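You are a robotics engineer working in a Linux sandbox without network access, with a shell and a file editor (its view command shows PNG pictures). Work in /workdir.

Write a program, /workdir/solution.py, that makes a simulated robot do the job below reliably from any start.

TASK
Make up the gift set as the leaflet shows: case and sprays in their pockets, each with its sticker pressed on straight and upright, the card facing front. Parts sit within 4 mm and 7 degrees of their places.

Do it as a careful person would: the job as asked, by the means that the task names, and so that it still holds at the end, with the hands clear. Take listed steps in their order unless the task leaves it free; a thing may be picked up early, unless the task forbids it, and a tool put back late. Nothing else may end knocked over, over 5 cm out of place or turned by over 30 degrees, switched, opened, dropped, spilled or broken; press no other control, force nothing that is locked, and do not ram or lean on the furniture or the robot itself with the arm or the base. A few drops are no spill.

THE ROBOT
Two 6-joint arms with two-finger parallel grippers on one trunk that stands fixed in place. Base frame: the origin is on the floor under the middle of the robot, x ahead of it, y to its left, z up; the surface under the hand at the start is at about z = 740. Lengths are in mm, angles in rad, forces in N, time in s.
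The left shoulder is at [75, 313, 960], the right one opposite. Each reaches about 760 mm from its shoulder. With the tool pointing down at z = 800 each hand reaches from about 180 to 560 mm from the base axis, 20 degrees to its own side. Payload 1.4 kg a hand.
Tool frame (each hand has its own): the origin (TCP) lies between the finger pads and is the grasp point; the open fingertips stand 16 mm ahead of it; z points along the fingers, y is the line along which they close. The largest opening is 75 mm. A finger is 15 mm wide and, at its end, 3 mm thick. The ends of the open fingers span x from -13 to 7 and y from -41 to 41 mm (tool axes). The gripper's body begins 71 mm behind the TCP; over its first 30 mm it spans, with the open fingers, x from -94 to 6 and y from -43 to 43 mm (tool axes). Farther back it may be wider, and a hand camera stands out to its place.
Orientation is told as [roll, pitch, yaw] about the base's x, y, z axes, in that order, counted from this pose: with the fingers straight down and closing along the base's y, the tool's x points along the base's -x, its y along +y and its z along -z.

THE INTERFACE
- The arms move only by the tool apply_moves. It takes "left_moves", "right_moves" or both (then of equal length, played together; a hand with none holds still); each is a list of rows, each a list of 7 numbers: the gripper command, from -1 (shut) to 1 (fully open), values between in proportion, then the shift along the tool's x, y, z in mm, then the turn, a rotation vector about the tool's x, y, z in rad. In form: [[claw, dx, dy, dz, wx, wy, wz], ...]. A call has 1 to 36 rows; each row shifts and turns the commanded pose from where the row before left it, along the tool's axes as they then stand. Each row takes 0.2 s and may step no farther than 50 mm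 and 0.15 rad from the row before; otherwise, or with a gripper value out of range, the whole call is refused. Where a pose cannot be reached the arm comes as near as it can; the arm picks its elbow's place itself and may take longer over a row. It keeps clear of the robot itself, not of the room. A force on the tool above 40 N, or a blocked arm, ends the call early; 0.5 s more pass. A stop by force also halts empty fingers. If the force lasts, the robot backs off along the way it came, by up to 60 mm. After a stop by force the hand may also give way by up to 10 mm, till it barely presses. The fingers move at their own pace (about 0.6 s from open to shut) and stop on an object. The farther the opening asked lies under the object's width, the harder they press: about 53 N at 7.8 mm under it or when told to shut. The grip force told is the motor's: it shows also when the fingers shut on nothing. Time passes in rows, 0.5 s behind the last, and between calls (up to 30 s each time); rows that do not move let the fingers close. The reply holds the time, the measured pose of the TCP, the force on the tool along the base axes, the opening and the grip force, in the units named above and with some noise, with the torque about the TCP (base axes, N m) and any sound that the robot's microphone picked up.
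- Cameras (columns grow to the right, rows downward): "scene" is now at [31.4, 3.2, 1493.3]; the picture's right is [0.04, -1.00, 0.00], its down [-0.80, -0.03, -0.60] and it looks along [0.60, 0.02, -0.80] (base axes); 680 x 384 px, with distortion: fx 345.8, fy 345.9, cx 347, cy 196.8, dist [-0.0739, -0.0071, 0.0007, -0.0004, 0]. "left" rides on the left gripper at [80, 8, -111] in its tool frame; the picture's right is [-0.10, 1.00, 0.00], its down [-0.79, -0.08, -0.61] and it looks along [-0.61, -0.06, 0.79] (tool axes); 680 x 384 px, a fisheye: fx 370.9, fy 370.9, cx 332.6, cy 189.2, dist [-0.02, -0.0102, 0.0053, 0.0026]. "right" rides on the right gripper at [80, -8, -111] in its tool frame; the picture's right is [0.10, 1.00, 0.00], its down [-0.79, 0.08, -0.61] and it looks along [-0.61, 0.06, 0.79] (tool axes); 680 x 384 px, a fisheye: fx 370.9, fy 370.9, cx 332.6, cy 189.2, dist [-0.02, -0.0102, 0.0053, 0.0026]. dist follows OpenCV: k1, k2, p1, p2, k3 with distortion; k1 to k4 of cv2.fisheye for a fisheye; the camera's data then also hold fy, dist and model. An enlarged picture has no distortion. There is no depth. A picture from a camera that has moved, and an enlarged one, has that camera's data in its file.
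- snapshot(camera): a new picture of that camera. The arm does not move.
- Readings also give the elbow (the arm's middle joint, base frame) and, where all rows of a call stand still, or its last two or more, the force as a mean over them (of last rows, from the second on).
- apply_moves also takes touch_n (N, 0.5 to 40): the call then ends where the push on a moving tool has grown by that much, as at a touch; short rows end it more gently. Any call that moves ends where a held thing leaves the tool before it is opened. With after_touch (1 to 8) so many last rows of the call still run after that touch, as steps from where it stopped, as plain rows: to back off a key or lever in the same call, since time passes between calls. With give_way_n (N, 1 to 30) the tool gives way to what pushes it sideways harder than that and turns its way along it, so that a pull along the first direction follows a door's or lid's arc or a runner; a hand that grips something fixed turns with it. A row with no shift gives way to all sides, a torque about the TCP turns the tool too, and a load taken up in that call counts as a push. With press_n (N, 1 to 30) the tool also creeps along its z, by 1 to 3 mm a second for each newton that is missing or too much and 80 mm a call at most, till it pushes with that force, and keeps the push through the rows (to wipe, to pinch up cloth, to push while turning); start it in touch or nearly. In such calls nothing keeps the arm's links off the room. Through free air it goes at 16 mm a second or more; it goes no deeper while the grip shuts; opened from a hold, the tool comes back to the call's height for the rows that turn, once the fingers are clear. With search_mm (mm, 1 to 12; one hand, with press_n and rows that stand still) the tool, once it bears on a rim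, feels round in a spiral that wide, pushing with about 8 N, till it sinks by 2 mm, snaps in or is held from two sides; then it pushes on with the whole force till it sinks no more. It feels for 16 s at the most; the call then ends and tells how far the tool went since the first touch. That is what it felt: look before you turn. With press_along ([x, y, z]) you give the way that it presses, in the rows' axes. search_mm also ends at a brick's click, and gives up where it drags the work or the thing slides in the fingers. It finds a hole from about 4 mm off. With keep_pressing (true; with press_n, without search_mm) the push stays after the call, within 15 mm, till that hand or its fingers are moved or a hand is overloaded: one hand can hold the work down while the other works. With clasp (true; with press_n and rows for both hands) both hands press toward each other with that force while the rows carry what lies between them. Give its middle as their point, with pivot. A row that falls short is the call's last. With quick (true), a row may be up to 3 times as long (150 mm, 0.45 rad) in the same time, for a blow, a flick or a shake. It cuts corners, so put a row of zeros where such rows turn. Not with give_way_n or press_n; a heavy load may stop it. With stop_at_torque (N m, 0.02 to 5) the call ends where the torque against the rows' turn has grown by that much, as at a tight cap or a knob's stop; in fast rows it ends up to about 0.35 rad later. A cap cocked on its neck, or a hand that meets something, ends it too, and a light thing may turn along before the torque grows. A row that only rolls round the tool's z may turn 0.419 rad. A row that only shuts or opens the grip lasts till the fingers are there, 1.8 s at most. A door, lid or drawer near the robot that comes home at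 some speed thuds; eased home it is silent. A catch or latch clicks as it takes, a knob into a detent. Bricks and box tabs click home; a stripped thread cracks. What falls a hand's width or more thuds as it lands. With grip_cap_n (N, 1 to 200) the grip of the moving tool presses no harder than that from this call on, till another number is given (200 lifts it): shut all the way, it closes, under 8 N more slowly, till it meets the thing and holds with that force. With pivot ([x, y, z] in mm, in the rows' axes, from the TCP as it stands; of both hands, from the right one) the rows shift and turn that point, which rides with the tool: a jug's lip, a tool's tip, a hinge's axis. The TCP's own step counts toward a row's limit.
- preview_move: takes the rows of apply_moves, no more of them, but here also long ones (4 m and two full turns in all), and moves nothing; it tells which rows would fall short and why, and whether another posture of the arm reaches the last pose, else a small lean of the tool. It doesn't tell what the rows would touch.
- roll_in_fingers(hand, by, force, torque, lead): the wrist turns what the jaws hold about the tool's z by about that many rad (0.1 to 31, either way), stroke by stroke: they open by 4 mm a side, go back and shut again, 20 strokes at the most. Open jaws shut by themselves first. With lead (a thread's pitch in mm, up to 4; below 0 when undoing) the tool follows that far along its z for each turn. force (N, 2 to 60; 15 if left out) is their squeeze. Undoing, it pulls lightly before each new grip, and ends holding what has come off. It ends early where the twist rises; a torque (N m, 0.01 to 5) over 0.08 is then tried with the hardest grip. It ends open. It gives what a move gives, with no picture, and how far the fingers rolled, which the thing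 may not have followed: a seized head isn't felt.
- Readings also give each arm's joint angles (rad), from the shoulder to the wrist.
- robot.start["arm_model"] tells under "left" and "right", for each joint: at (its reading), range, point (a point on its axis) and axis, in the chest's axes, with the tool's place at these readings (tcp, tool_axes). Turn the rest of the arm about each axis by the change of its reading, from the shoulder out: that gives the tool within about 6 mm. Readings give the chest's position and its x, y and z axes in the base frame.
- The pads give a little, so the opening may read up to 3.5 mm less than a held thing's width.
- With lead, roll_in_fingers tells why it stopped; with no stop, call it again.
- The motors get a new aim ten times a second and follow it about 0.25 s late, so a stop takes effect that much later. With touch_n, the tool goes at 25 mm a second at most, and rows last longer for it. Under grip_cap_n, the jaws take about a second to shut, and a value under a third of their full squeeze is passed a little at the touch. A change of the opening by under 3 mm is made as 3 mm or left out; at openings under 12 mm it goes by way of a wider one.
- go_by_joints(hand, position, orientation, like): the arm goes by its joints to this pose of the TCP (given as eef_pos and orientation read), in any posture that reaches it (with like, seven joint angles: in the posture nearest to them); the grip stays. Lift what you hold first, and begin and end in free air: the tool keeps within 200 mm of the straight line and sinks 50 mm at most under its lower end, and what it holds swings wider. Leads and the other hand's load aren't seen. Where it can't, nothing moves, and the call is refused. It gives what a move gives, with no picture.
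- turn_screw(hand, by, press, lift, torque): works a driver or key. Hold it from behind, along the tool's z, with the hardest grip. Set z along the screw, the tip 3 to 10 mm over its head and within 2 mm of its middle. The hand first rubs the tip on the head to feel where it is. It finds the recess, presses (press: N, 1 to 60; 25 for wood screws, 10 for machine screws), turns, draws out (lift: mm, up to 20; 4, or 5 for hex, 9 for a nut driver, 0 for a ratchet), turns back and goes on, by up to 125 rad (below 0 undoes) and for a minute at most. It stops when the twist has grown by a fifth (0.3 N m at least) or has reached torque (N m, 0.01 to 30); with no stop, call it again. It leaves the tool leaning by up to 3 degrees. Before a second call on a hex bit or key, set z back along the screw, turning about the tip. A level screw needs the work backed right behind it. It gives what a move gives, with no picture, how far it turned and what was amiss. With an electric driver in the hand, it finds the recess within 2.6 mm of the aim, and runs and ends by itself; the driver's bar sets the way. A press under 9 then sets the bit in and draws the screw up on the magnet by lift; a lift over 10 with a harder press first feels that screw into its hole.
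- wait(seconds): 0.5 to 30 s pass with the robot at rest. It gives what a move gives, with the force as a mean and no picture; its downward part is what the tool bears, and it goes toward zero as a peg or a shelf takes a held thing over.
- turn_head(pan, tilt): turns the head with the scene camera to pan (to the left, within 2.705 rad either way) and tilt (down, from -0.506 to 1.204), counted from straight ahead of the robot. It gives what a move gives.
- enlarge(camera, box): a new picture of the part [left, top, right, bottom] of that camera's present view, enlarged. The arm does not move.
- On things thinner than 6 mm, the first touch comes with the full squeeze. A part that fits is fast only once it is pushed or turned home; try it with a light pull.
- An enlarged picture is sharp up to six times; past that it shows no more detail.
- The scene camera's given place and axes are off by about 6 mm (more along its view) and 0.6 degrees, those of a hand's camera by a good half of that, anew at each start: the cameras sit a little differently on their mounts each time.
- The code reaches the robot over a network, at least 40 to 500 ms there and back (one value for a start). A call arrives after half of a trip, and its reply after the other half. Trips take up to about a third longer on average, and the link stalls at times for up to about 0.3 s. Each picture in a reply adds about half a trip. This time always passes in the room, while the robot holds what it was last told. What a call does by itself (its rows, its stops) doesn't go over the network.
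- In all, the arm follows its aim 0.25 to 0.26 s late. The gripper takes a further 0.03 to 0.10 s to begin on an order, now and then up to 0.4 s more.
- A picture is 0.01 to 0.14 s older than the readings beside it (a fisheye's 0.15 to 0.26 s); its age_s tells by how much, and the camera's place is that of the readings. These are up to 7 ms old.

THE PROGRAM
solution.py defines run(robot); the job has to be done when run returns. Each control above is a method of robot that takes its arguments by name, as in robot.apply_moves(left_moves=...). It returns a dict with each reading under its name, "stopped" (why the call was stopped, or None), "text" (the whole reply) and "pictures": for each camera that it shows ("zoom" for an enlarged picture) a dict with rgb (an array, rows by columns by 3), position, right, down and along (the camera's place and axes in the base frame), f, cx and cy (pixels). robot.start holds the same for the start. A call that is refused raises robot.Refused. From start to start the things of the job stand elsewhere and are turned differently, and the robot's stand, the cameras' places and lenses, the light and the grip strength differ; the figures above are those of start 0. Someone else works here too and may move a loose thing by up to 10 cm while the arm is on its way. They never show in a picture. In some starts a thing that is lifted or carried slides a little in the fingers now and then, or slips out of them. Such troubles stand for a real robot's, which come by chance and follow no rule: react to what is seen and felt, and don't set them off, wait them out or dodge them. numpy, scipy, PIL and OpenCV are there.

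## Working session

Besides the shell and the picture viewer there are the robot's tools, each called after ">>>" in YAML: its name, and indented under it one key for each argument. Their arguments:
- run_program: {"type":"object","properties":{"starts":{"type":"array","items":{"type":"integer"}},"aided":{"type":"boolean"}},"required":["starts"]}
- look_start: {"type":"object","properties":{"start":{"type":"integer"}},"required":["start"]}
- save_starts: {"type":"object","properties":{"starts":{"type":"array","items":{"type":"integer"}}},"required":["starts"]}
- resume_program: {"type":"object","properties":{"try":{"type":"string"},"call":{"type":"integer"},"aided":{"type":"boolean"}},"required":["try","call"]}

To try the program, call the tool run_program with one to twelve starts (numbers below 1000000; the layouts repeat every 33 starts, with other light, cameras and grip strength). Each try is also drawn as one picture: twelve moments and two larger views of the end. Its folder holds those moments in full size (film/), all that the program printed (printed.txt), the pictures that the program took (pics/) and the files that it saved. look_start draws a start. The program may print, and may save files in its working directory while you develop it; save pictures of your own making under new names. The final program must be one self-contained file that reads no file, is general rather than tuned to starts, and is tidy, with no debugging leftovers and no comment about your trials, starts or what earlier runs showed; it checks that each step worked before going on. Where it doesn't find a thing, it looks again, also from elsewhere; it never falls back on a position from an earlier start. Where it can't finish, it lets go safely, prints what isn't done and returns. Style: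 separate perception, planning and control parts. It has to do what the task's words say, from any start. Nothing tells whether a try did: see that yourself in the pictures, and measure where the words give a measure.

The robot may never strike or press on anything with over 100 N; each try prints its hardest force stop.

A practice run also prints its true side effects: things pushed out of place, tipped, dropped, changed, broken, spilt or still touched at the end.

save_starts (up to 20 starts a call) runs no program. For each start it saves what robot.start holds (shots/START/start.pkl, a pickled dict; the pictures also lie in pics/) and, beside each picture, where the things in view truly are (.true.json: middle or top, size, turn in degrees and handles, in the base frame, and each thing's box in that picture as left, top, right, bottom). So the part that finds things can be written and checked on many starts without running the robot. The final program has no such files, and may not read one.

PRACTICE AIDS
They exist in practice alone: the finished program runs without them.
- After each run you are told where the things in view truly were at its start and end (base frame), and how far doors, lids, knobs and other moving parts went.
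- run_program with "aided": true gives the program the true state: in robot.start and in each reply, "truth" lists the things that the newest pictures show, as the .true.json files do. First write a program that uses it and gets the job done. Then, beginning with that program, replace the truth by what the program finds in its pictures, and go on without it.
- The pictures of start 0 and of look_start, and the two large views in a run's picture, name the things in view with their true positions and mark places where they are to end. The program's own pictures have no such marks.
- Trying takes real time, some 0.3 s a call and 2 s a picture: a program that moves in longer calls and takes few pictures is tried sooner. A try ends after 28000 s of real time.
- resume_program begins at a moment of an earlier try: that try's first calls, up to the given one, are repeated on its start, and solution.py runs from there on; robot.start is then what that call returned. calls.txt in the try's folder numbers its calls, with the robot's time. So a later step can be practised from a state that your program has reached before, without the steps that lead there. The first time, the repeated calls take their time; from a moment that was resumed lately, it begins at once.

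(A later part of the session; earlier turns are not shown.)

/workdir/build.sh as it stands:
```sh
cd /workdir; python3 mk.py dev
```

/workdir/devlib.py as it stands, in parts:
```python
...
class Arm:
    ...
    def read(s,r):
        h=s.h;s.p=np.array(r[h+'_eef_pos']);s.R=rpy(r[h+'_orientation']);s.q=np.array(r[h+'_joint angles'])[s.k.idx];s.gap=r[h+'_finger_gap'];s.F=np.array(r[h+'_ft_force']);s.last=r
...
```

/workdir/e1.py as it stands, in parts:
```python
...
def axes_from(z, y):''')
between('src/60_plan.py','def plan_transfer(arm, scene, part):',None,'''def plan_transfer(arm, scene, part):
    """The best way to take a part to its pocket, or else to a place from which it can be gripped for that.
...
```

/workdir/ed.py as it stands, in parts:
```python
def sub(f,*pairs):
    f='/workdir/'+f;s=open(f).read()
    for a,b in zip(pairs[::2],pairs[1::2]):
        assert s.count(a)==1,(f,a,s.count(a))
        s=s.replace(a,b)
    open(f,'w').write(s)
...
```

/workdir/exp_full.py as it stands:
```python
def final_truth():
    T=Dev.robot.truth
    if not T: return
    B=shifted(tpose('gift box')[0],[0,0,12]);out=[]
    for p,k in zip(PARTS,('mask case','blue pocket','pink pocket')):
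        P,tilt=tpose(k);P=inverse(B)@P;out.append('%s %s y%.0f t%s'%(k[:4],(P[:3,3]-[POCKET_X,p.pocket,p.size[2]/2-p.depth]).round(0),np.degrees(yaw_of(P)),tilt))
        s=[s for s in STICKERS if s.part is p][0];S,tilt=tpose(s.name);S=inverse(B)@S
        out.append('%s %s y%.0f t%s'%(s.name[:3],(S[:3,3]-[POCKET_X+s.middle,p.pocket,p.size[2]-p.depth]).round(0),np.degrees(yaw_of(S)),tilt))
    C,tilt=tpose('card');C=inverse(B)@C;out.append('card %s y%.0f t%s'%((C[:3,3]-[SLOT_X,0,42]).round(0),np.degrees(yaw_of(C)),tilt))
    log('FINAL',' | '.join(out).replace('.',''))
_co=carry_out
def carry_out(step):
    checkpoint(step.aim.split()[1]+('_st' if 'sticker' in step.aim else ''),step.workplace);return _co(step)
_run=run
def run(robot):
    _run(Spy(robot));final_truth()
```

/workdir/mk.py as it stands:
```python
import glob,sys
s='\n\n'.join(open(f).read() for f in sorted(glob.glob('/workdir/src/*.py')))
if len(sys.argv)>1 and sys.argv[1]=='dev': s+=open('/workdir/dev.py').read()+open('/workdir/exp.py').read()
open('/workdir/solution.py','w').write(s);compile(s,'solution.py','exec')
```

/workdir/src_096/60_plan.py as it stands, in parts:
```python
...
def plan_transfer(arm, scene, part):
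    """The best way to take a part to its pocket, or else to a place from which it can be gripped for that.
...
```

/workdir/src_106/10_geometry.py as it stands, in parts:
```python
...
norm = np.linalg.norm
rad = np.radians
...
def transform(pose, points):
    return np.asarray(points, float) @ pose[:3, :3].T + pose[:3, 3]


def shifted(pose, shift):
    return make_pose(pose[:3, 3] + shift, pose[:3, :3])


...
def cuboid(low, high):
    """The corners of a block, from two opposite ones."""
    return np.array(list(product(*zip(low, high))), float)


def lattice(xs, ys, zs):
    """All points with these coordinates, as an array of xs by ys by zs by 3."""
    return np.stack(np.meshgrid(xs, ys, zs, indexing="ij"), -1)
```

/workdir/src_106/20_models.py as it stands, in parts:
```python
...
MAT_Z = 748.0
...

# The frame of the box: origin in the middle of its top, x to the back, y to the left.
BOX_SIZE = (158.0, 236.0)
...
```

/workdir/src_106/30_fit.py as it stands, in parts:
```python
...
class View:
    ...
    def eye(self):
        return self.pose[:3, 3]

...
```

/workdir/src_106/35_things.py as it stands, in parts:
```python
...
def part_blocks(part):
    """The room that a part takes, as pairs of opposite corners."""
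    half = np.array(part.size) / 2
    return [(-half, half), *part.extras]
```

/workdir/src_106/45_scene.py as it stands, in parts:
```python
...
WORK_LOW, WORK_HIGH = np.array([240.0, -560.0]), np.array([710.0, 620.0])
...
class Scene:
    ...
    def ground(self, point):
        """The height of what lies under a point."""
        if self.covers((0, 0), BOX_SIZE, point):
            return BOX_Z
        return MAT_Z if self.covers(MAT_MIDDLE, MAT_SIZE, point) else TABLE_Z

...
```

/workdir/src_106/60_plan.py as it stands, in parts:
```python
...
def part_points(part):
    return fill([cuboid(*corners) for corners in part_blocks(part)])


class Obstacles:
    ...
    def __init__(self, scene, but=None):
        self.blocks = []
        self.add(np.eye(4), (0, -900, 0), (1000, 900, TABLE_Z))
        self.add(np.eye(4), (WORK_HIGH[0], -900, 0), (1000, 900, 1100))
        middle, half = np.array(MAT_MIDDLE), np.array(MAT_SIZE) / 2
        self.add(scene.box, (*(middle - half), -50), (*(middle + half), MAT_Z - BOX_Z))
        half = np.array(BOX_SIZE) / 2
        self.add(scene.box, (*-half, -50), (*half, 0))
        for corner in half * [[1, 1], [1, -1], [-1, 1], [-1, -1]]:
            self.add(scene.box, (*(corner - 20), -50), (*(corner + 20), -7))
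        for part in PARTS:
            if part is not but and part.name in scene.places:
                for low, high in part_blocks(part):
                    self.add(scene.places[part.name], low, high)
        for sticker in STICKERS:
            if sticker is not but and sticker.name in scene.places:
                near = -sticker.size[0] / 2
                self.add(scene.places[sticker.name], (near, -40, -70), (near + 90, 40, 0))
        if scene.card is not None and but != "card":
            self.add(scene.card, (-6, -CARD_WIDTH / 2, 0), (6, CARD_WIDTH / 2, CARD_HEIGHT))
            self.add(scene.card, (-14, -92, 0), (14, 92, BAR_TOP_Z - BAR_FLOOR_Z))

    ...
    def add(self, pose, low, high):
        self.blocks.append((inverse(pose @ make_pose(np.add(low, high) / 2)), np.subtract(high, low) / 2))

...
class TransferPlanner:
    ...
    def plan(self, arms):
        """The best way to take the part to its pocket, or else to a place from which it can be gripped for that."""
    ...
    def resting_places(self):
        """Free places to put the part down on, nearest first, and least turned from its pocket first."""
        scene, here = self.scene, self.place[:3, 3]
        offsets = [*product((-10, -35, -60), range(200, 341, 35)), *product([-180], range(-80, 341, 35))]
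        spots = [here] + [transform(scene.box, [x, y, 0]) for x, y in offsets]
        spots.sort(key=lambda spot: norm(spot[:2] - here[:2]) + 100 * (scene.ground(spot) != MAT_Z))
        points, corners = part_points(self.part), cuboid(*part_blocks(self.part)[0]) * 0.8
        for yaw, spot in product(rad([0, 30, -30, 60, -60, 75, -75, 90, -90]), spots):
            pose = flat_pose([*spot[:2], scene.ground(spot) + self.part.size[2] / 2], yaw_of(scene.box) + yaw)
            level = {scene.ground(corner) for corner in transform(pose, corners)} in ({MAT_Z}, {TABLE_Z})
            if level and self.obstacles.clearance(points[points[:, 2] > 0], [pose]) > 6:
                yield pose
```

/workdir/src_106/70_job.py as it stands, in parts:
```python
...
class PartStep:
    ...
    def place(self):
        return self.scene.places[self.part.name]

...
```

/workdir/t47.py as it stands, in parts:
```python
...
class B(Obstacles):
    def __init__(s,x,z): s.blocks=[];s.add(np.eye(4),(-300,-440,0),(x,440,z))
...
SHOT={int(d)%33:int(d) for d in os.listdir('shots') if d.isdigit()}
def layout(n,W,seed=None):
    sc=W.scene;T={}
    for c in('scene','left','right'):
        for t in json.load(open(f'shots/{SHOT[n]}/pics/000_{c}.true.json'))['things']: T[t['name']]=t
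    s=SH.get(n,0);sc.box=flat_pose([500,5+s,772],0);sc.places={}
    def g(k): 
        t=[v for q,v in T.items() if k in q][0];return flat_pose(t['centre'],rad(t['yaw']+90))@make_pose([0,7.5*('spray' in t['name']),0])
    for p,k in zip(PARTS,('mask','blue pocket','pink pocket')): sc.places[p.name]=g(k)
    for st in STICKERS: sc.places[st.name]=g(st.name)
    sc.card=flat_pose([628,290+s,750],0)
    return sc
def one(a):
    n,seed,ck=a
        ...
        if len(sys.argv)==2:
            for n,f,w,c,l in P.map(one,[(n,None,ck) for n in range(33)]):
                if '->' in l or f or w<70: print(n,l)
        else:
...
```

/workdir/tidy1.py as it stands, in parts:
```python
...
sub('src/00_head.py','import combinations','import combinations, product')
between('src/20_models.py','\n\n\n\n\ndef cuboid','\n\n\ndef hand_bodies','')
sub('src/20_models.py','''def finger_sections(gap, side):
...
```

```bash
cd /workdir && cat ed.py && python3 - <<'E'
from ed import sub
sub('src/20_models.py','''# The frame of the box:''','''# The beam that the robot's shoulders stand on, by two opposite corners.
BEAM = np.array([[-200.0, -440.0, 0.0], [165.0, 440.0, 860.0]])

# The frame of the box:''')
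sub('src/60_plan.py','''        self.add(np.eye(4), (WORK_HIGH[0], -900, 0), (1000, 900, 1100))
''','''        self.add(np.eye(4), (WORK_HIGH[0], -900, 0), (1000, 900, 1100))
        self.add(np.eye(4), BEAM[0] - 25, BEAM[1] + 25)
''',
'''        """Free places to put the part down on, nearest first, and least turned from its pocket first."""
        scene, here = self.scene, self.place[:3, 3]
        offsets = [*product((-10, -35, -60), range(200, 341, 35)), *product([-180], range(-80, 341, 35))]
        spots = [here] + [transform(scene.box, [x, y, 0]) for x, y in offsets]
        spots.sort(key=lambda spot: norm(spot[:2] - here[:2]) + 100 * (scene.ground(spot) != MAT_Z))
        points, corners = part_points(self.part), cuboid(*part_blocks(self.part)[0]) * 0.8
        for yaw, spot in product(rad([0, 30, -30, 60, -60, 75, -75, 90, -90]), spots):
''','''        """Free places to put the part down on: those beside the box before those in front of it,
        the least turned from its pocket first, and the nearest first."""
        scene, here = self.scene, self.place[:3, 3]
        beside = [here, *transform(scene.box, lattice([-10, -35, -60, -180], range(200, 341, 35), [0]).reshape(-1, 3))]
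        in_front = list(transform(scene.box, lattice([-180], range(-80, 200, 35), [0]).reshape(-1, 3)))
        for spots in (beside, in_front):
            spots.sort(key=lambda spot: norm(spot[:2] - here[:2]) + 100 * (scene.ground(spot) != MAT_Z))
        points, corners = part_points(self.part), cuboid(*part_blocks(self.part)[0]) * 0.8
        yaws = rad([0, 30, -30, 60, -60, 75, -75, 90, -90])
        for yaw, spot in [*product(yaws, beside), *product(yaws, in_front)]:
''')
s=open('t47.py').read()
s=s.replace("for n in range(33)]):\n                if","for n in LAY]):\n                if").replace("def layout(","LAY=eval(os.environ.get('LAY','range(33)'))\nif os.environ.get('OLD'):\n    exec(open('src_096/60_plan.py').read())\n    from types import SimpleNamespace\n    class TransferPlanner:\n        def __init__(s,sc,p): s.sc,s.p=sc,p\n        def plan(s,arms): return SimpleNamespace(arm=arms[0],**plan_transfer(arms[0],s.sc,s.p)._asdict())\ndef layout(")
open('t47.py','w').write(s)
E
grep -n "def lattice" -A4 src/10_geometry.py; export OMP_NUM_THREADS=1; export LAY='[0,5,10,24,25,27,28,29]'; echo OLD; time OLD=1 python3 t47.py 107_start20823; echo NEW; time python3 t47.py 107_start20823
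```

```text
def sub(f,*pairs):
    f='/workdir/'+f;s=open(f).read()
    for a,b in zip(pairs[::2],pairs[1::2]):
        assert s.count(a)==1,(f,a,s.count(a))
        s=s.replace(a,b)
    open(f,'w').write(s)
def between(f,a,b,new):
    f='/workdir/'+f;s=open(f).read();assert s.count(a)==1,(f,a,s.count(a));i=s.index(a);j=s.index(b,i+1) if b else len(s)
    open(f,'w').write(s[:i]+new+s[j:])
106:def lattice(xs, ys, zs):
107-    """All points with these coordinates, as an array of xs by ys by zs by 3."""
108-    return np.stack(np.meshgrid(xs, ys, zs, indexing="ij"), -1)
OLD
0 y->(320,205,y60) c64 | y p20 c61 | b->(474,253,y60) | b p35 | p p10
5 y p30 | b p45 c59 | p->(490,295,y0) | p p15
10 y p15 | b p25 | p->(465,290,y60) | p p10
24 y->(320,205,y60) c64 | y p20 c61 | b p35 | p p10
25 y p20 | b p35 | p->(490,275,y60) | p p10
27 y p20 | b p35 | p->(465,275,y60) | p p10
28 y->(320,305,y-60) c64 | y p10 | b p15 | p->(465,340,y0) | p p10
29 y->(320,255,y60) c64 | y p15 c68 | b p25 | p p10
NEW
0 y->(320,205,y60) c64 | y p20 c61 | b->(474,253,y60) | b p35 | p p10
5 y p30 | b p45 c59 | p->(490,295,y0) | p p15
10 y p15 | b p25 | p->(465,290,y60) | p p10
24 y->(320,205,y60) c64 | y p20 c61 | b p35 | p p10
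25 y p20 | b p35 | p->(490,275,y60) | p p10
27 y p20 | b p35 | p->(465,275,y60) | p p10
28 y->(320,305,y-60) c64 | y p10 | b p15 | p->(465,340,y0) | p p10
29 y->(320,255,y60) c64 | y p15 c68 | b p25 | p p10
real	1m31.181s
user	2m55.971s
sys	0m0.234s

real	1m29.603s
user	2m52.462s
sys	0m0.188s
```

```bash
cd /workdir && python3 - <<'E'
s=open('t47.py').read()
s=s.replace("    return sc\n","""    if os.environ.get('SHIFT'):
        d=Y*(float(os.environ['SHIFT'])-s);sc.box=shifted(sc.box,d);sc.card=shifted(sc.card,d)
        for k in sc.places: sc.places[k]=shifted(sc.places[k],d)
    return sc
""")
open('t47.py','w').write(s)
E
export OMP_NUM_THREADS=1; time LAY='[0,1,5,6,16,25]' SHIFT=-100 python3 t47.py 107_start20823; time python3 t47.py 107_start20823 2 > t47.out 2>&1 &
sleep 1
```

```text
0 y->(320,210,y-90) | y p40 | b->(320,105,y30) c35 | bR p0 c46 | p p20
1 y p40 | b->(490,140,y0) | bR p45 c59 | p p20
5 y p40 | b->(490,140,y0) | bR p45 c59 | p->(465,245,y0) | p p20
6 y p40 | b->(490,140,y0) | bR p45 c59 | p p20
16 y p40 | b->(490,140,y0) | bR p45 c59 | p p20
25 y p40 | b->(490,140,y0) | bR p45 c59 | p->(490,245,y60) | p p20
real	1m23.553s
user	2m27.985s
sys	0m0.147s
```

```bash
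cd /workdir && cat src/00_head.py src/62_plan_sticker.py src/64_plan_card.py src/75_sticker.py
```

```text
"""Makes up the gift set: case and sprays into their pockets, stickers on, card into its slot.

Things are found by fitting their known outlines to enlarged pictures. The gift box serves as
the landmark by which the cameras and the arms' readings are set right. The file has three main
parts: perception (where things are), planning (how to take them) and control (doing it).
"""

from collections import namedtuple
from contextlib import suppress
from functools import lru_cache, partial
from itertools import combinations, product
from operator import attrgetter

import cv2
import numpy as np
from scipy.spatial.transform import Rotation


class Trouble(Exception):
    """A step did not work."""
# ---------------------------------------------------------------------------
# Planning: how to peel a sticker, lay it and press it on
# ---------------------------------------------------------------------------

PINCH_PITCH, LAYING_PITCH, LAID_SLOPE = rad(25), rad(20), rad(11)
BITE = 11.0
PRESSING_FORCE = 9.0


def tip_pose(position, axes):
    """The tool's pose with its fingertips at a position."""
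    return make_pose(position, axes) @ make_pose([0, 0, -TIP])


def pinch_pose(position, skew, pitch=PINCH_PITCH):
    """The tool reaching forward and a little down, with one finger above the other, and from the right by a skew."""
    return tip_pose(position, axes_from(rotation(Y * pitch) @ X, -Z) @ rotation(-Y * skew))


def usual_hold(sticker, skew):
    """A pinched sticker's pose in the tool's frame."""
    return inverse(pinch_pose(X * (BITE - sticker.size[0] / 2), skew, 0.0))


def peeling_path(sticker, skew):
    """Tool poses in the sticker's frame that lift it off its liner, from the pinch on."""
    start, free = X * (BITE - sticker.size[0] / 2), sticker.size[0] - BITE
    return [pinch_pose(start + free * np.array([ahead, 0, up]), skew)
            for ahead, up in [(0, 0), (0.03, 0.12), (0.09, 0.3), (0.2, 0.52), (0.37, 0.8), (0.54, 1.15), (0.54, 1.6)]]


def offered_pose(sticker, height, slope=LAYING_PITCH):
    """A sticker's pose in the frame of its place when it slopes down to its far end, which is at a height."""
    end = X * sticker.size[0] / 2
    return make_pose(end + Z * height, rotation(Y * slope)) @ make_pose(-end)


def laying_pose(sticker, held):
    """The tool's pose in the frame of a sticker's place when the far end rests there and the sticker sags."""
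    tool = offered_pose(sticker, 0) @ inverse(held)
    tip = transform(inverse(held), Z * TIP)
    return shifted(tool, transform(offered_pose(sticker, 0, LAID_SLOPE), tip) - transform(tool, Z * TIP))


def plan_skew(arm, sticker, place):
    """The least skew at which the arm lays a sticker on its place without being stretched."""
    return min(rad(np.arange(0, 21, 4)),
               key=lambda skew: skew + strain(arm, [place @ laying_pose(sticker, usual_hold(sticker, skew))]))


def pinning_spot(sticker):
    """Where to pin a sticker down while its near end is still held."""
    return X * (sticker.size[0] / 2 - 6)


def pressing_spots(sticker):
    """Points all over a sticker, from its far end to its near end."""
    length, width = sticker.size
    lanes = [-3.5, 3.5] if width < 30 else [-14, 0, 14]
    places = np.linspace(length / 2 - 3, 3 - length / 2, int(length * len(lanes) / 7))
    return np.array([[x, lanes[i % len(lanes)], 0] for i, x in enumerate(places)])


def pressing_ways():
    """Lean, yaw and roll (degrees) for the pressing fingers, most upright first, and the room to keep (mm)."""
    turns = [(90, 0), (75, 0), (75, 20), (90, 25), (50, 20), (25, 0)]
    upright_ways = [(lean, yaw, roll, 8) for lean in (0, 10, 20, 27, 34, 41) for yaw, roll in turns]
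    return upright_ways + [(45, 90, 35, 5), (48, 90, 38, 5), (52, 97, 45, 5)]


def plan_press(arm, points, obstacles):
    """The most upright way for the shut fingers to press on some points.
    Returns its lean and the tool's pose when they touch the origin."""
    tips = np.vstack([finger_sections(0, side)[0] for side in (-1, 1)])
    body = hand_points(0)[hand_points(0)[:, 2] < -10]
    for lean, yaw, roll, room in pressing_ways():
        axes = hand_pose(np.zeros(3), -yaw * arm.sign, lean)[:3, :3] @ rotation(Z * rad(roll) * arm.sign)
        corners = tips @ axes.T
        tool = make_pose(-corners[corners[:, 2] < corners[:, 2].min() + 0.5].mean(0), axes)
        poses = [shifted(tool, point) for point in points]
        if strain(arm, poses + [shifted(poses[0], Z * 25)]) < 0.8 and obstacles.clearance(body, poses) > room:
            return lean, tool
    return np.inf, None
# ---------------------------------------------------------------------------
# Planning: how to get the card out of its stand and into the box
# ---------------------------------------------------------------------------

CARD_BITE, DEEP_BITE = 55.0, 72.0
CARD_LIFT = 24.0
# The way in to the standing card, as shifts from the grasp.
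ABOVE_CARD, AT_CARD_TOP = (-25.0, 0.0, CARD_BITE + 20), (-8.0, 0.0, CARD_BITE - 10)

Regrip = namedtuple("Regrip", "stopover grasp")
Regrip.__doc__ = """The pose in which the card is stood for a change of grip, and the grasp it then gets."""


def card_grasp(lean=0.0, y=0.0):
    """The tool's pose in the card's frame when it pinches the card from above, leaning to the left."""
    return tip_pose([0, y, CARD_HEIGHT - CARD_BITE], axes_from(rotation(-X * rad(lean)) @ -Z, -X))


def fork_opening(tilt, bite=CARD_BITE):
    return CARD_THICKNESS + bite * np.sin(rad(tilt))


def fork_grasp(tilt, bite=CARD_BITE):
    """The tool's pose in the card's frame when it is tilted and partly open, so that the near
    finger's tip touches the card's face and the far finger its upper edge."""
    axes = rotation(-Y * rad(tilt)) @ card_grasp()[:3, :3]
    return tip_pose(Z * (CARD_HEIGHT - bite) - axes[:, 1] * fork_opening(tilt, bite) / 2, axes)


def entering_card(scene, slant, height):
    """The card's pose on the way into its slot, leaning towards the robot by a slant (degrees),
    with its lower edge at a height above the box."""
    middle = Z * SLOT_DEPTH / 2
    return scene.slot() @ make_pose(middle, rotation(-Y * rad(slant))) @ make_pose(middle + Z * height)


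def nudging_pose(scene, lean, slant, grasp):
    """The tool's pose with its fingers around the top of the card that leans in its slot (degrees).
    They are slanted more than in the grasp, which leaves the arm some reach."""
    tips = make_pose([2 + 95 * np.tan(rad(lean)), 0, CARD_HEIGHT - 22], rotation(-Y * rad(slant + 12)))
    return scene.slot() @ tips @ shifted(grasp, -Z * (CARD_HEIGHT - CARD_BITE))


def card_points():
    return fill([CARD_PIECES[0].corners])


def plan_stopover(arm, scene, grasp):
    """A free place within easy reach on which to stand the card."""
    obstacles = Obstacles(scene)
    for x in (-20, -55, 15, -150):
        for y in (270, 235, 305):
            spot = transform(scene.box, [x, y, 0])
            pose = flat_pose([*spot[:2], scene.ground(spot)], yaw_of(scene.box))
            tools = [pose @ card_grasp(), pose @ grasp]
            room = min(obstacles.clearance(card_points(), [shifted(pose, Z * 13)]),
                       obstacles.clearance(hand_points(10), tools))
            if room > 12 and strain(arm, [shifted(tool, Z * 40) for tool in tools]) < 0.5:
                return pose
    raise Trouble("there is no room to change the grip on the card")


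def plan_slant(arm, scene, grasp, least_leeway=-0.03):
    """The cost of taking the card into its slot in a grasp, and the slant that keeps the arm from being stretched."""
    def cost(slant):
        tools = [entering_card(scene, slant, height) @ grasp for height in (28, -SLOT_DEPTH)]
        return (slant / 6) ** 2 + strain(arm, tools, least_leeway)

    return min((cost(slant), slant) for slant in range(9))


def plan_regrip(arm, scene):
    """The most upright grasp in which the card reaches its slot, and where to change to it.
    A grasp nearer to the card's left edge keeps the wrist off its stop."""
    for y, leeway in [(45, 0.09), (57, 0.07), (67, -0.03)]:
        cost, lean = min((lean / 30 + plan_slant(arm, scene, shifted(card_grasp(lean, y), X * 4), leeway)[0], lean)
                         for lean in range(37, 56, 3))
        if np.isfinite(cost):
            return Regrip(plan_stopover(arm, scene, card_grasp(lean, y)), card_grasp(lean, y))
    raise Trouble("the card's slot is out of reach")


def plan_tilt(arm, card, reserve):
    """The least tilt of the tool (degrees) that reaches the standing card with some mm in reserve."""
    raised = shifted(upright(card), [reserve, 0, CARD_LIFT + 6])
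    cost, tilt = min((tilt / 8 + strain(arm, [raised @ fork_grasp(tilt)]), tilt) for tilt in range(14, 32))
    if not np.isfinite(cost):
        raise Trouble("the card is out of reach")
    return tilt
class StickerStep:
    """Peels a sticker and lays it on its part with the right hand, pins it with the left, and presses it on."""

    def __init__(self, workplace, sticker):
        self.workplace, self.sticker, self.scene = workplace, sticker, workplace.scene
        self.arm, self.helper = workplace.right, workplace.left
        self.aim = f"the {sticker.name} on the {sticker.part.name}"
        self.length = sticker.size[0]
        self.held = self.goal = self.skew = self.pin = None

    def do(self):
        attempt(self.fetch, self.workplace.draw_back, 4)
        attempt(self.line_up, self.lift, 3)
        attempt(self.release, self.unpin, 2)
        attempt(self.press, self.workplace.draw_back, 2)
        self.workplace.survey()
        if not self.is_done():
            raise Trouble(f"the {self.sticker.name} is not straight on the {self.sticker.part.name}")

    def is_done(self):
        if not self.scene.confirm_seated(self.sticker.part):
            return False
        corners = transform(self.scene.sticker_place(self.sticker), self.sticker.pieces[0].corners)
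        off = self.scene.fit_laid_sticker(self.sticker, [self.workplace.head.look(corners, 20)])
        return off is not None and norm(off[:2]) < 4 and abs(off[5]) < rad(7)

    def give_up(self):
        if self.held is not None:
            self.arm.grip(12)
        self.workplace.draw_back()

    def fetch(self):
        """Peels the sticker, unless it is in the fingers already, and brings it to its part."""
        self.workplace.survey()
        self.plan()
        search = partial(self.scene.search_sticker, self.sticker)
        if self.held is None:
            self.workplace.search(search, self.sticker.name, [(30, -260), (30, -360)])
        if self.held is None or search(self.workplace.head):
            self.peel()
        self.bring()

    def plan(self):
        """Finds the sticker's place on its part, and how the hands can lay and pin it there."""
        part = self.sticker.part
        if not self.scene.confirm_seated(part):
            raise Trouble(f"the {part.name} is not in its pocket")
        self.goal = self.scene.sticker_place(self.sticker)
        self.skew = plan_skew(self.arm, self.sticker, self.goal)
        laying = self.goal @ laying_pose(self.sticker, usual_hold(self.sticker, self.skew))
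        obstacles = Obstacles(self.scene, part).with_hand(laying, 10)
        self.pin = plan_press(self.helper, [self.pinning_spot()], obstacles)[1]
        if self.pin is None:
            raise Trouble(f"the left hand does not reach the {part.name}")

    def hovering(self, height):
        """The tool's pose with the sticker's far end so high above its place."""
        return self.goal @ offered_pose(self.sticker, height) @ inverse(self.held)

    def pinning_spot(self):
        return transform(self.goal, pinning_spot(self.sticker))

    def peel(self):
        """Pinches the end that stands out over the peel block, and lifts the sticker off."""
        place, camera = self.scene.places[self.sticker.name], self.workplace.cameras[self.arm]
        path = [place @ pose for pose in peeling_path(self.sticker, self.skew)]
        self.workplace.travel(self.arm, shifted(path[0], [-45, 0, 25]))
        self.arm.grip(20)
        for pose in (shifted(path[0], [-22, 0, 2]), shifted(path[0], [-8, 0, 0]), path[0]):
            view = camera.look(transform(place, self.sticker.pieces[0].corners), 15)
            if not camera.fit_landmark(view, self.sticker.pieces, place):
                raise Trouble(f"the {self.sticker.name} is no longer where it was")
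            self.arm.move(pose, 7.0)
        self.arm.settle(path[0], (1.5, 1.5, 1.5), 4)
        self.arm.grip(0)
        tip = transform(inverse(place) @ self.arm.pose, Z * TIP)
        self.held = inverse(pinch_pose([*tip[:2], 0], self.skew, 0.0))
        self.arm.move(path[-1], 4.0, by_way_of=path[1:-1])

    def bring(self):
        """Holds the sticker above its place, with the left hand's camera on it."""
        load = transform(self.held, self.sticker.pieces[0].corners)
        self.workplace.travel(self.arm, self.hovering(30), load=load, speed=20.0)
        sighted = self.workplace.sight_box(self.arm)
        self.workplace.travel(self.helper, shifted(self.pin, self.pinning_spot() - X * 12) @ make_pose([-8, 0, -80]))
        self.helper.grip(0)
        if not (self.workplace.sight_box(self.helper) or sighted):
            raise Trouble("the gift box is no longer where it was")
        self.look_at_load()

    def views(self, pose):
        """Pictures of the sticker by the head and by the left hand."""
        cameras = [self.workplace.head, self.workplace.cameras[self.helper]]
        return [self.workplace.look(camera, transform(pose, self.sticker.pieces[0].corners)) for camera in cameras]

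    def fit(self, views, pose, hinge):
        """The sticker's pose in some pictures, or in the hand's alone if an arm hides it from the head.
        It may slope otherwise about a hinge."""
        for shown, spread in product([views, views[1:]], (1.0, 3.0)):
            freedom = [*freedom_of((2 * spread, 2 * spread, 1), (1, 0, 3 * spread), pose[:3, :3]),
                       turn_about(pose[:3, 1] * rad(3 * spread), hinge, pose[:3, 3])]
            fit = fit_outline(shown, self.sticker.pieces, pose, freedom, 1.0)
            if trusted(fit, 0.5):
                return fit.pose
        raise Trouble(f"the {self.sticker.name} is not seen in the fingers")

    def look_at_load(self):
        """Finds how the sticker stands in the fingers."""
        pose = self.arm.pose @ self.held
        self.held = inverse(self.arm.pose) @ self.fit(self.views(pose), pose, transform(self.arm.pose, Z * TIP))

    def misalignment(self):
        """By how much the resting sticker is off its place. Its part may have shifted under the touch."""
        resting = offered_pose(self.sticker, 0, LAID_SLOPE)
        views = self.views(self.goal @ resting)
        found = self.fit(views, self.goal @ resting, transform(self.goal, X * self.length / 2))
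        views[0].hide(transform(found, 1.08 * self.sticker.pieces[0].corners))
        self.scene.refit_seated(self.sticker.part, views[0])
        self.goal = self.scene.sticker_place(self.sticker)
        return difference(found, self.goal @ resting) * [1, 1, 0, 0, 0, 1]

    def line_up(self):
        """Rests the sticker's far end on its part, and slides it right there."""
        for height in (12, 4):
            self.arm.move(self.hovering(height), 6.0)
            self.look_at_load()
        aim = self.goal @ laying_pose(self.sticker, self.held)
        self.arm.move(aim, 3.0)
        for tolerance in (1.0, 1.2, 1.4, 1.7, 2.0, 2.5):
            self.arm.settle(aim, (0.7, 0.7, 1.5), 4)
            off = self.misalignment()
            if norm(off[:2]) < tolerance and abs(off[5]) < rad(2 * tolerance):
                return
            here = make_pose([*self.arm.pose[:2, 3], aim[2, 3]], self.arm.pose[:3, :3])
            aim = displaced(shifted(here, -off[:3]), -turn_about(off[3:], self.goal[:3, 3], here[:3, 3]))
        raise Trouble(f"the {self.sticker.name} does not come to its place")

    def lift(self):
        self.arm.move(shifted(self.arm.pose, Z * 15), 3.0)

    def dab(self, arm, tool, point):
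        """Presses on a point, and stays there. Returns whether the fingers met it."""
        height = max(arm.pose[2, 3], tool[2, 3] + point[2] + 7)
        way = [make_pose([*pose[:2, 3], height], tool[:3, :3]) for pose in (arm.pose, shifted(tool, point))]
        arm.push(shifted(tool, point - Z), -Z * PRESSING_FORCE, way)
        return arm.miss(shifted(tool, point), (8.0, 8.0, 9.0), 4.0) < 1

    def pin_down(self):
        """Presses on the sticker's far end, and aims anew if the fingers come down beside the spot."""
        spot = aim = self.pinning_spot()
        for _ in range(4):
            self.helper.move(shifted(self.pin, aim + Z * 12), 10.0)
            self.helper.settle(shifted(self.pin, aim + Z * 12), (2.0, 2.0, 4.0), 3)
            self.dab(self.helper, self.pin, aim)
            off = ((self.helper.pose @ inverse(self.pin))[:3, 3] - spot) * [1, 1, 0]
            if -6 < off[0] < 3 and abs(off[1]) < 6:
                return
            aim = aim - 0.8 * off

    def release(self):
        """Pins the sticker down and draws the right fingers off it."""
        self.pin_down()
        self.arm.grip(6)
        tip = transform(inverse(self.goal) @ self.arm.pose, Z * TIP)
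        self.arm.move(self.goal @ pinch_pose(tip + [-30, 0, 2], self.skew), 3.0)
        clear = self.goal @ pinch_pose(tip + [-42, -45, 12], self.skew)
        self.arm.move(self.scene.box @ pinch_pose([-80, -230, 100], 0.0, rad(45)), 20.0, by_way_of=[clear])
        self.held = None
        self.unpin()

    def unpin(self):
        self.helper.move(shifted(self.helper.pose, Z * 25), 7.0)

    def press(self):
        """Presses the sticker on all over, with the hand that can do it more upright."""
        spots = transform(self.goal, pressing_spots(self.sticker))
        plans = {arm: plan_press(arm, spots[[0, 1, -2, -1]], Obstacles(self.scene, self.sticker.part))
                 for arm in (self.helper, self.arm)}
        arm = min(plans, key=lambda arm: plans[arm][0])
        tool = plans[arm][1]
        if tool is None:
            raise Trouble(f"no hand reaches all over the {self.sticker.name}")
        self.workplace.rest(arm.partner)
        self.workplace.travel(arm, shifted(tool, spots[0] + Z * 45))
        self.workplace.sight_box(arm)
        arm.grip(0)
        arm.move(shifted(tool, spots[0] + Z * 8))
        missed = sum(not (self.dab(arm, tool, spot) or self.dab(arm, tool, spot)) for spot in spots)
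        arm.move(shifted(arm.pose, Z * 30), 8.0)
        if missed > 1:
            raise Trouble(f"the {self.sticker.name} is not pressed on all over")
```

```bash
cd /workdir && cat src/78_card.py src/90_run.py
```

```text
class CardStep:
    """Takes the card out of its stand with the left hand, changes the grip, and sets it into the slot of the box."""

    def __init__(self, workplace):
        self.workplace, self.scene, self.arm = workplace, workplace.scene, workplace.left
        self.camera = workplace.cameras[self.arm]
        self.onlookers = [workplace.head, workplace.cameras[workplace.right]]
        self.aim = "the card in its slot"
        self.regrip = self.place = self.held = None
        self.reserve = self.tilt = self.foot = self.slant = 0

    def do(self):
        attempt(self.fetch, self.withdraw, 4)
        attempt(self.change_grip, self.lift, 2)
        attempt(self.insert, self.lift, 8)
        grasp = inverse(self.held)
        self.let_go()
        self.scene.card = self.scene.slot()
        self.straighten(grasp)
        self.workplace.rest(self.arm)
        if not self.is_done():
            raise Trouble("the card does not sit in its slot")

    def is_done(self):
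        with suppress(Trouble):
            return abs(self.lean([self.workplace.head])) < CARD_LEAN
        return False

    def give_up(self):
        if self.held is None:
            self.withdraw()
            return
        for action in (self.lift, self.stand, self.let_go):
            with suppress(Trouble):
                action()

    def fetch(self):
        """Gets the card out of its stand and into the fingers, with a firmer push each time it stays in."""
        self.workplace.survey()
        self.workplace.search(self.scene.search_card, "card", [(30, 290), (30, 200)])
        self.regrip = plan_regrip(self.arm, self.scene)
        self.workplace.watch_from_side(self.arm.partner)
        self.approach()
        for push in (1.5, 1.8, 2.1, 2.5):
            self.draw_out(push)
            if self.is_out() and self.reach_down():
                return self.take_up()
        raise Trouble("the card does not come out of its stand")

    def is_out(self):
        """Looks how far behind the slot of its stand the card's foot is."""
        view = self.workplace.look(self.workplace.head, transform(self.scene.card, CARD_PIECES[0].corners), 25)
        self.foot = self.scene.card_foot(view)
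        return self.foot > 1.5

    def fork_pose(self, shift=(0, 0, 0)):
        return shifted(upright(self.place) @ fork_grasp(self.tilt), shift)

    def open_wide(self):
        self.arm.grip(fork_opening(self.tilt) + 24)

    def approach(self):
        """Brings the open fingers over the card's upper edge."""
        self.place = self.scene.card
        self.tilt = plan_tilt(self.arm, self.place, self.reserve)
        self.workplace.travel(self.arm, self.fork_pose(ABOVE_CARD))
        self.open_wide()
        self.refit()
        self.tilt = plan_tilt(self.arm, self.place, self.reserve)
        self.arm.move(self.fork_pose(AT_CARD_TOP), 6.0)
        self.refit()

    def withdraw(self):
        """Takes the fingers off the card the way they came, and keeps more reach in reserve for the next time."""
        self.held = None
        self.reserve += 7
        self.open_wide()
        if self.place is not None and self.arm.miss(self.fork_pose(), (60, 60, 60), 30) < 1:
            self.arm.move(self.fork_pose(ABOVE_CARD), 6.0, by_way_of=[self.fork_pose(AT_CARD_TOP)])

    def refit(self):
        view = self.workplace.look(self.camera, transform(self.place, CARD_TOP), 30)
        self.place = self.scene.refit_card(view, self.place)

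    def draw_out(self, push):
        """The stand is too far away to hold the fingers square to the card, and a squeeze would jam it
        in there. So they stay a little open, and a light push forward (N) wedges the card between them.
        As it comes free, it steps onto the top of its stand and stays upright between the fingers."""
        self.open_wide()
        self.arm.move(self.fork_pose(), 6.0)
        self.arm.settle(self.fork_pose(), (2.0, 5.0, 2.5), 4)
        if self.arm.miss(self.fork_pose(), (4.0, 8.0, 9.0), 3.0) > 1:
            raise Trouble("the fingers do not get around the card")
        self.arm.grip(fork_opening(self.tilt), 10.0)
        lead = self.arm.lead_for(X * push, self.arm.joints, transform(self.place, Z * 8))
        with suppress(Trouble):
            self.arm.move(self.fork_pose(), 4.0, lead)
            self.arm.move(self.fork_pose(Z * CARD_LIFT), 10.0, lead)

    def reach_down(self):
        """Takes the card deeper between the fingers. Returns whether it has stayed out of its stand."""
        on_top = upright(self.place) @ make_pose([self.foot, 0, BAR_TOP_Z - BAR_FLOOR_Z])
        self.arm.grip(fork_opening(self.tilt, DEEP_BITE) + 5)
        with suppress(Trouble):
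            self.arm.move(on_top @ fork_grasp(self.tilt, DEEP_BITE), 4.0)
        return self.is_out()

    def take_up(self):
        """Pinches the card. That swings its foot off the back of the stand, so it comes to hang lower."""
        self.pinch()
        self.held, self.scene.card = inverse(shifted(card_grasp(), Z * 40)), None
        attempt(self.present, self.lift, 3)

    def present(self):
        """Lifts the card off its stand and holds it upright before the head's camera."""
        if self.arm.miss(self.fork_pose(), (60, 60, 60), 30) < 1:
            self.workplace.back_off(self.arm, 65, 6.0)
        self.carry(shifted(self.regrip.stopover, Z * 25) @ inverse(self.held))
        self.look_at_load([self.workplace.head], 3.0, range(0, 61, 15))

    def pinch(self):
        """Shuts the fingers lightly, so that the card can settle between them, and then firmly."""
        with suppress(Trouble):
            self.arm.grip(0, 12.0)
        if self.arm.gap > 6:
            raise Trouble("the fingers do not close on the card")
        self.arm.grip(0)

    def look_at_load(self, cameras, doubt=1.0, rises=(0,)):
        """Finds how the card hangs in the fingers. It may be higher than expected by any of some rises."""
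        guesses = [self.arm.pose @ self.held @ make_pose(Z * rise) for rise in rises]
        pose, tip = guesses[0], transform(self.arm.pose, Z * TIP)
        corners = np.vstack([transform(guess, CARD_PIECES[0].corners) for guess in guesses])
        views = [self.workplace.look(camera, corners, 20) for camera in cameras]
        for spread, least_support in [(doubt, 0.85), (3 * doubt, 0.6)]:
            across = 1.8 * spread if len(views) > 1 else 2.5
            freedom = [*freedom_of((across, 2 * spread, 2 * spread), (0, 0, min(spread, 2)), pose[:3, :3]),
                       turn_about(pose[:3, 0] * rad(spread), tip, pose[:3, 3]),
                       turn_about(pose[:3, 1] * rad(min(spread, 2)), tip, pose[:3, 3])]
            fit = max((fit_outline(views, CARD_PIECES, guess, freedom) for guess in guesses), key=attrgetter("support"))
            if trusted(fit, least_support):
                self.held = inverse(self.arm.pose) @ fit.pose
                return
        raise Trouble("the card is not seen in the fingers")

    def carry(self, tool):
        self.workplace.travel(self.arm, tool, load=transform(self.held, card_points()), speed=15.0)

    def stand(self):
        """Stands the card on its lower edge at the stopover."""
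        tool = self.regrip.stopover @ inverse(self.held)
        self.carry(shifted(tool, Z * 30))
        self.arm.move(tool, 5.0)

    def change_grip(self):
        """Lets the standing card loose between the fingers, and slides them to where they hold it for its slot."""
        self.stand()
        self.arm.grip(13)
        tool = self.regrip.stopover @ self.regrip.grasp
        rise = CARD_HEIGHT - CARD_BITE - transform(inverse(self.held), Z * TIP)[2]
        self.arm.move(tool, 6.0, by_way_of=[shifted(self.arm.pose, Z * rise)])
        self.pinch()
        self.held = inverse(self.arm.pose) @ self.regrip.stopover
        self.arm.move(shifted(tool, Z * 40), 8.0)
        self.look_at_load([self.workplace.head], 3.0)

    def tool_for(self, height):
        """The tool's pose with the card's lower edge so high above the top of the box."""
        return entering_card(self.scene, self.slant, height) @ inverse(self.held)

    def choose_slant(self):
        self.slant = plan_slant(self.arm, self.scene, inverse(self.held))[1]

    def insert(self):
        """Lowers the card into its slot under the eyes of the head and the right hand."""
        card = transform(self.arm.pose @ self.held, CARD_PIECES[0].corners)
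        if not (self.workplace.sight_box(self.workplace.right, card) or self.scene.find_box()):
            raise Trouble("the gift box is no longer where it was")
        self.choose_slant()
        self.carry(self.tool_for(30))
        self.look_at_load(self.onlookers)
        self.choose_slant()
        for height in (14, 6):
            self.arm.move(self.tool_for(height), 5.0)
            self.look_at_load(self.onlookers)
        self.arm.settle(self.tool_for(4), (1.0, 1.0, 2.0), 6)
        for depth in (10, min(SLOT_DEPTH, SLOT_PLAY / rad(self.slant + 0.1))):
            self.arm.move(self.tool_for(-depth - 2), 2.5)
            if self.arm.pose[2, 3] - self.tool_for(-depth)[2, 3] > 5:
                raise Trouble("the card does not go into its slot")

    def lift(self):
        self.arm.move(shifted(self.arm.pose, [-8, 0, 30]), 3.0, by_way_of=[shifted(self.arm.pose, [-1.5, 0, 15])])

    def let_go(self):
        self.arm.grip(44)
        self.held = None
        self.arm.move(shifted(self.arm.pose, [-5, 0, CARD_BITE + 8]), 6.0)

    def lean(self, cameras):
        corners = transform(self.scene.slot(), CARD_PIECES[0].corners)
        lean = self.scene.card_lean([self.workplace.look(camera, corners, 20) for camera in cameras])
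        if lean is None:
            raise Trouble("the card is not seen in its slot")
        return lean

    def straighten(self, grasp):
        """The card has so much play in its slot that it may lean too far. Then a finger eases it upright."""
        for _ in range(4):
            lean = self.lean(self.onlookers)
            if abs(lean) < CARD_LEAN - 1:
                return
            tool, way = nudging_pose(self.scene, lean, self.slant, grasp), -np.sign(lean)
            self.arm.move(tool, 5.0)
            self.arm.grip(22)
            for _ in range(8):
                tool[0, 3] = self.arm.pose[0, 3] + way * (1.0 + 1.5 * abs(lean))
                self.arm.move(tool, 1.5)
                lean = self.lean(self.onlookers)
                if way * lean > -0.3:
                    break
            self.arm.grip(44)
            self.arm.move(shifted(tool, [-8, 0, 32]), 6.0)
# ---------------------------------------------------------------------------
# The job
# ---------------------------------------------------------------------------

def carry_out(step):
    """Does a step. If that fails, for whatever reason, says why and frees the hands. Returns whether it worked."""
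    try:
        step.do()
    except Exception as error:
        print(f"Gave up on '{step.aim}': {error}.")
        with suppress(Trouble):
            step.give_up()
        return False
    return True


def run(robot):
    """Does the steps in the leaflet's order, then looks the set over and says what is not done."""
    workplace = Workplace(robot)
    steps = [*(PartStep(workplace, part) for part in PARTS),
             *(StickerStep(workplace, sticker) for sticker in STICKERS),
             CardStep(workplace)]
    try:
        workplace.prepare()
        worked = [step for step in steps if carry_out(step)]
        workplace.survey()
        steps = [step for step in steps if not (step in worked and step.is_done())]
    except Exception as error:
        print(f"Stopped: {error}.")
    for step in steps:
        print(f"Not done: {step.aim}.")
    if not steps:
        print("The gift set is made up.")
```

```bash
cd /workdir && for i in $(seq 1 56); do if grep -q '^n ' t47.out; then break; fi; sleep 10; done; cat t47.out | cut -c1-220; pgrep -f t47.py | wc -l
```

```text
n 66 fail 0 near 0 transfers 221
0
```

```bash
cd /workdir && sh build.sh && tail -1 solution.py
```

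```text
trace(PartStep,'is_right_way_round',lambda s,r:r)
```

>>> run_program:
  starts: [20823,20833,20848,20852]
  aided: true

```text
start 20823: the program ran to its end; ended at 823 s after 497 calls; force stops 0; side effects: none; picture: runs/109_start20823/film.png
truly, at the start (base frame, mm): yellow mask case middle [494.0, 172.0, 759.0], turned 89.0 degrees; pink pocket spray middle [499.0, 347.0, 765.0], turned -95.0 degrees; blue pocket spray middle [476.0, 260.0, 765.0], turned 73.0 degrees; navy sticker middle [556.0, -260.0, 814.0], turned -90.0 degrees; green sticker middle [543.0, -320.0, 814.0], turned -90.0 degrees; orange sticker middle [543.0, -200.0, 814.0], turned -90.0 degrees; yellow greeting card middle [628.0, 290.0, 811.0], turned -90.0 degrees; pen pot middle [-15.0, 630.0, 799.0], turned 180.0 degrees; sticker peel block middle [572.0, -260.0, 781.0], turned -90.0 degrees
truly, at the end (base frame, mm): yellow mask case middle [487.0, 5.0, 774.0], turned -90.0 degrees; pink pocket spray middle [487.0, 80.0, 777.0], turned -90.0 degrees; blue pocket spray middle [487.0, -85.0, 777.0], turned -90.0 degrees; navy sticker middle [556.0, -260.0, 814.0], turned -90.0 degrees; green sticker middle [543.0, -320.0, 814.0], turned -90.0 degrees; orange sticker middle [543.0, -200.0, 814.0], turned -90.0 degrees; yellow greeting card middle [626.0, 290.0, 811.0], turned -90.0 degrees; pen pot middle [-15.0, 630.0, 799.0], turned 180.0 degrees; sticker peel block middle [572.0, -260.0, 781.0], turned -90.0 degrees

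start 20833: the program ran to its end; ended at 679 s after 460 calls; force stops 0; side effects: none; picture: runs/109_start20833/film.png
truly, at the start (base frame, mm): yellow mask case middle [490.0, 242.0, 759.0], turned -88.0 degrees; pink pocket spray middle [470.0, 401.0, 765.0], turned 97.0 degrees; blue pocket spray middle [496.0, 319.0, 765.0], turned -86.0 degrees; navy sticker middle [556.0, -210.0, 814.0], turned -90.0 degrees; green sticker middle [543.0, -270.0, 814.0], turned -90.0 degrees; orange sticker middle [543.0, -150.0, 814.0], turned -90.0 degrees; yellow greeting card middle [628.0, 340.0, 811.0], turned -90.0 degrees; pen pot middle [-15.0, 680.0, 799.0], turned 180.0 degrees; sticker peel block middle [572.0, -210.0, 781.0], turned -90.0 degrees
truly, at the end (base frame, mm): yellow mask case middle [487.0, 56.0, 774.0], turned -90.0 degrees; pink pocket spray middle [486.0, 130.0, 777.0], turned -90.0 degrees; blue pocket spray middle [488.0, -33.0, 777.0], turned -90.0 degrees; navy sticker middle [556.0, -210.0, 814.0], turned -90.0 degrees; green sticker middle [543.0, -270.0, 814.0], turned -90.0 degrees; orange sticker middle [543.0, -150.0, 814.0], turned -90.0 degrees; yellow greeting card middle [626.0, 340.0, 811.0], turned -90.0 degrees; pen pot middle [-15.0, 680.0, 799.0], turned 180.0 degrees; sticker peel block middle [572.0, -210.0, 781.0], turned -90.0 degrees

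start 20848: the program ran to its end; ended at 564 s after 391 calls; force stops 0; side effects: none; picture: runs/109_start20848/film.png
truly, at the start (base frame, mm): yellow mask case middle [490.0, 192.0, 759.0], turned -88.0 degrees; pink pocket spray middle [509.0, 371.0, 765.0], turned 84.0 degrees; blue pocket spray middle [496.0, 269.0, 765.0], turned -86.0 degrees; navy sticker middle [556.0, -260.0, 814.0], turned -90.0 degrees; green sticker middle [543.0, -320.0, 814.0], turned -90.0 degrees; orange sticker middle [543.0, -200.0, 814.0], turned -90.0 degrees; yellow greeting card middle [628.0, 290.0, 811.0], turned -90.0 degrees; sticker peel block middle [572.0, -260.0, 781.0], turned -90.0 degrees; gift box middle [500.0, 5.0, 760.0], turned -90.0 degrees; gift set board middle [545.0, 5.0, 753.0], turned -90.0 degrees
truly, at the end (base frame, mm): yellow mask case middle [488.0, 6.0, 774.0], turned -90.0 degrees; pink pocket spray middle [487.0, 80.0, 777.0], turned -90.0 degrees; blue pocket spray middle [488.0, -84.0, 777.0], turned -90.0 degrees; navy sticker middle [556.0, -260.0, 814.0], turned -90.0 degrees; green sticker middle [543.0, -320.0, 814.0], turned -90.0 degrees; orange sticker middle [543.0, -200.0, 814.0], turned -90.0 degrees; yellow greeting card middle [634.0, 290.0, 811.0], turned -90.0 degrees; sticker peel block middle [572.0, -260.0, 781.0], turned -90.0 degrees

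start 20852: the program ran to its end; ended at 662 s after 464 calls; force stops 0; side effects: none; picture: runs/109_start20852/film.png
truly, at the start (base frame, mm): yellow mask case middle [514.0, 232.0, 759.0], turned 104.0 degrees; pink pocket spray middle [510.0, 420.0, 765.0], turned -31.0 degrees; blue pocket spray middle [496.0, 319.0, 765.0], turned -86.0 degrees; navy sticker middle [556.0, -210.0, 814.0], turned -90.0 degrees; green sticker middle [543.0, -270.0, 814.0], turned -90.0 degrees; orange sticker middle [543.0, -150.0, 814.0], turned -90.0 degrees; yellow greeting card middle [628.0, 340.0, 811.0], turned -90.0 degrees; gift box middle [500.0, 55.0, 760.0], turned -90.0 degrees; gift set board middle [545.0, 55.0, 753.0], turned -90.0 degrees; sticker peel block middle [572.0, -210.0, 781.0], turned -90.0 degrees
truly, at the end (base frame, mm): yellow mask case middle [487.0, 55.0, 774.0], turned -90.0 degrees; pink pocket spray middle [487.0, 130.0, 777.0], turned -90.0 degrees; blue pocket spray middle [489.0, -33.0, 777.0], turned -90.0 degrees; navy sticker middle [556.0, -210.0, 814.0], turned -90.0 degrees; green sticker middle [543.0, -270.0, 814.0], turned -90.0 degrees; orange sticker middle [543.0, -150.0, 814.0], turned -90.0 degrees; yellow greeting card middle [626.0, 340.0, 811.0], turned -90.0 degrees; sticker peel block middle [572.0, -210.0, 781.0], turned -90.0 degrees
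```

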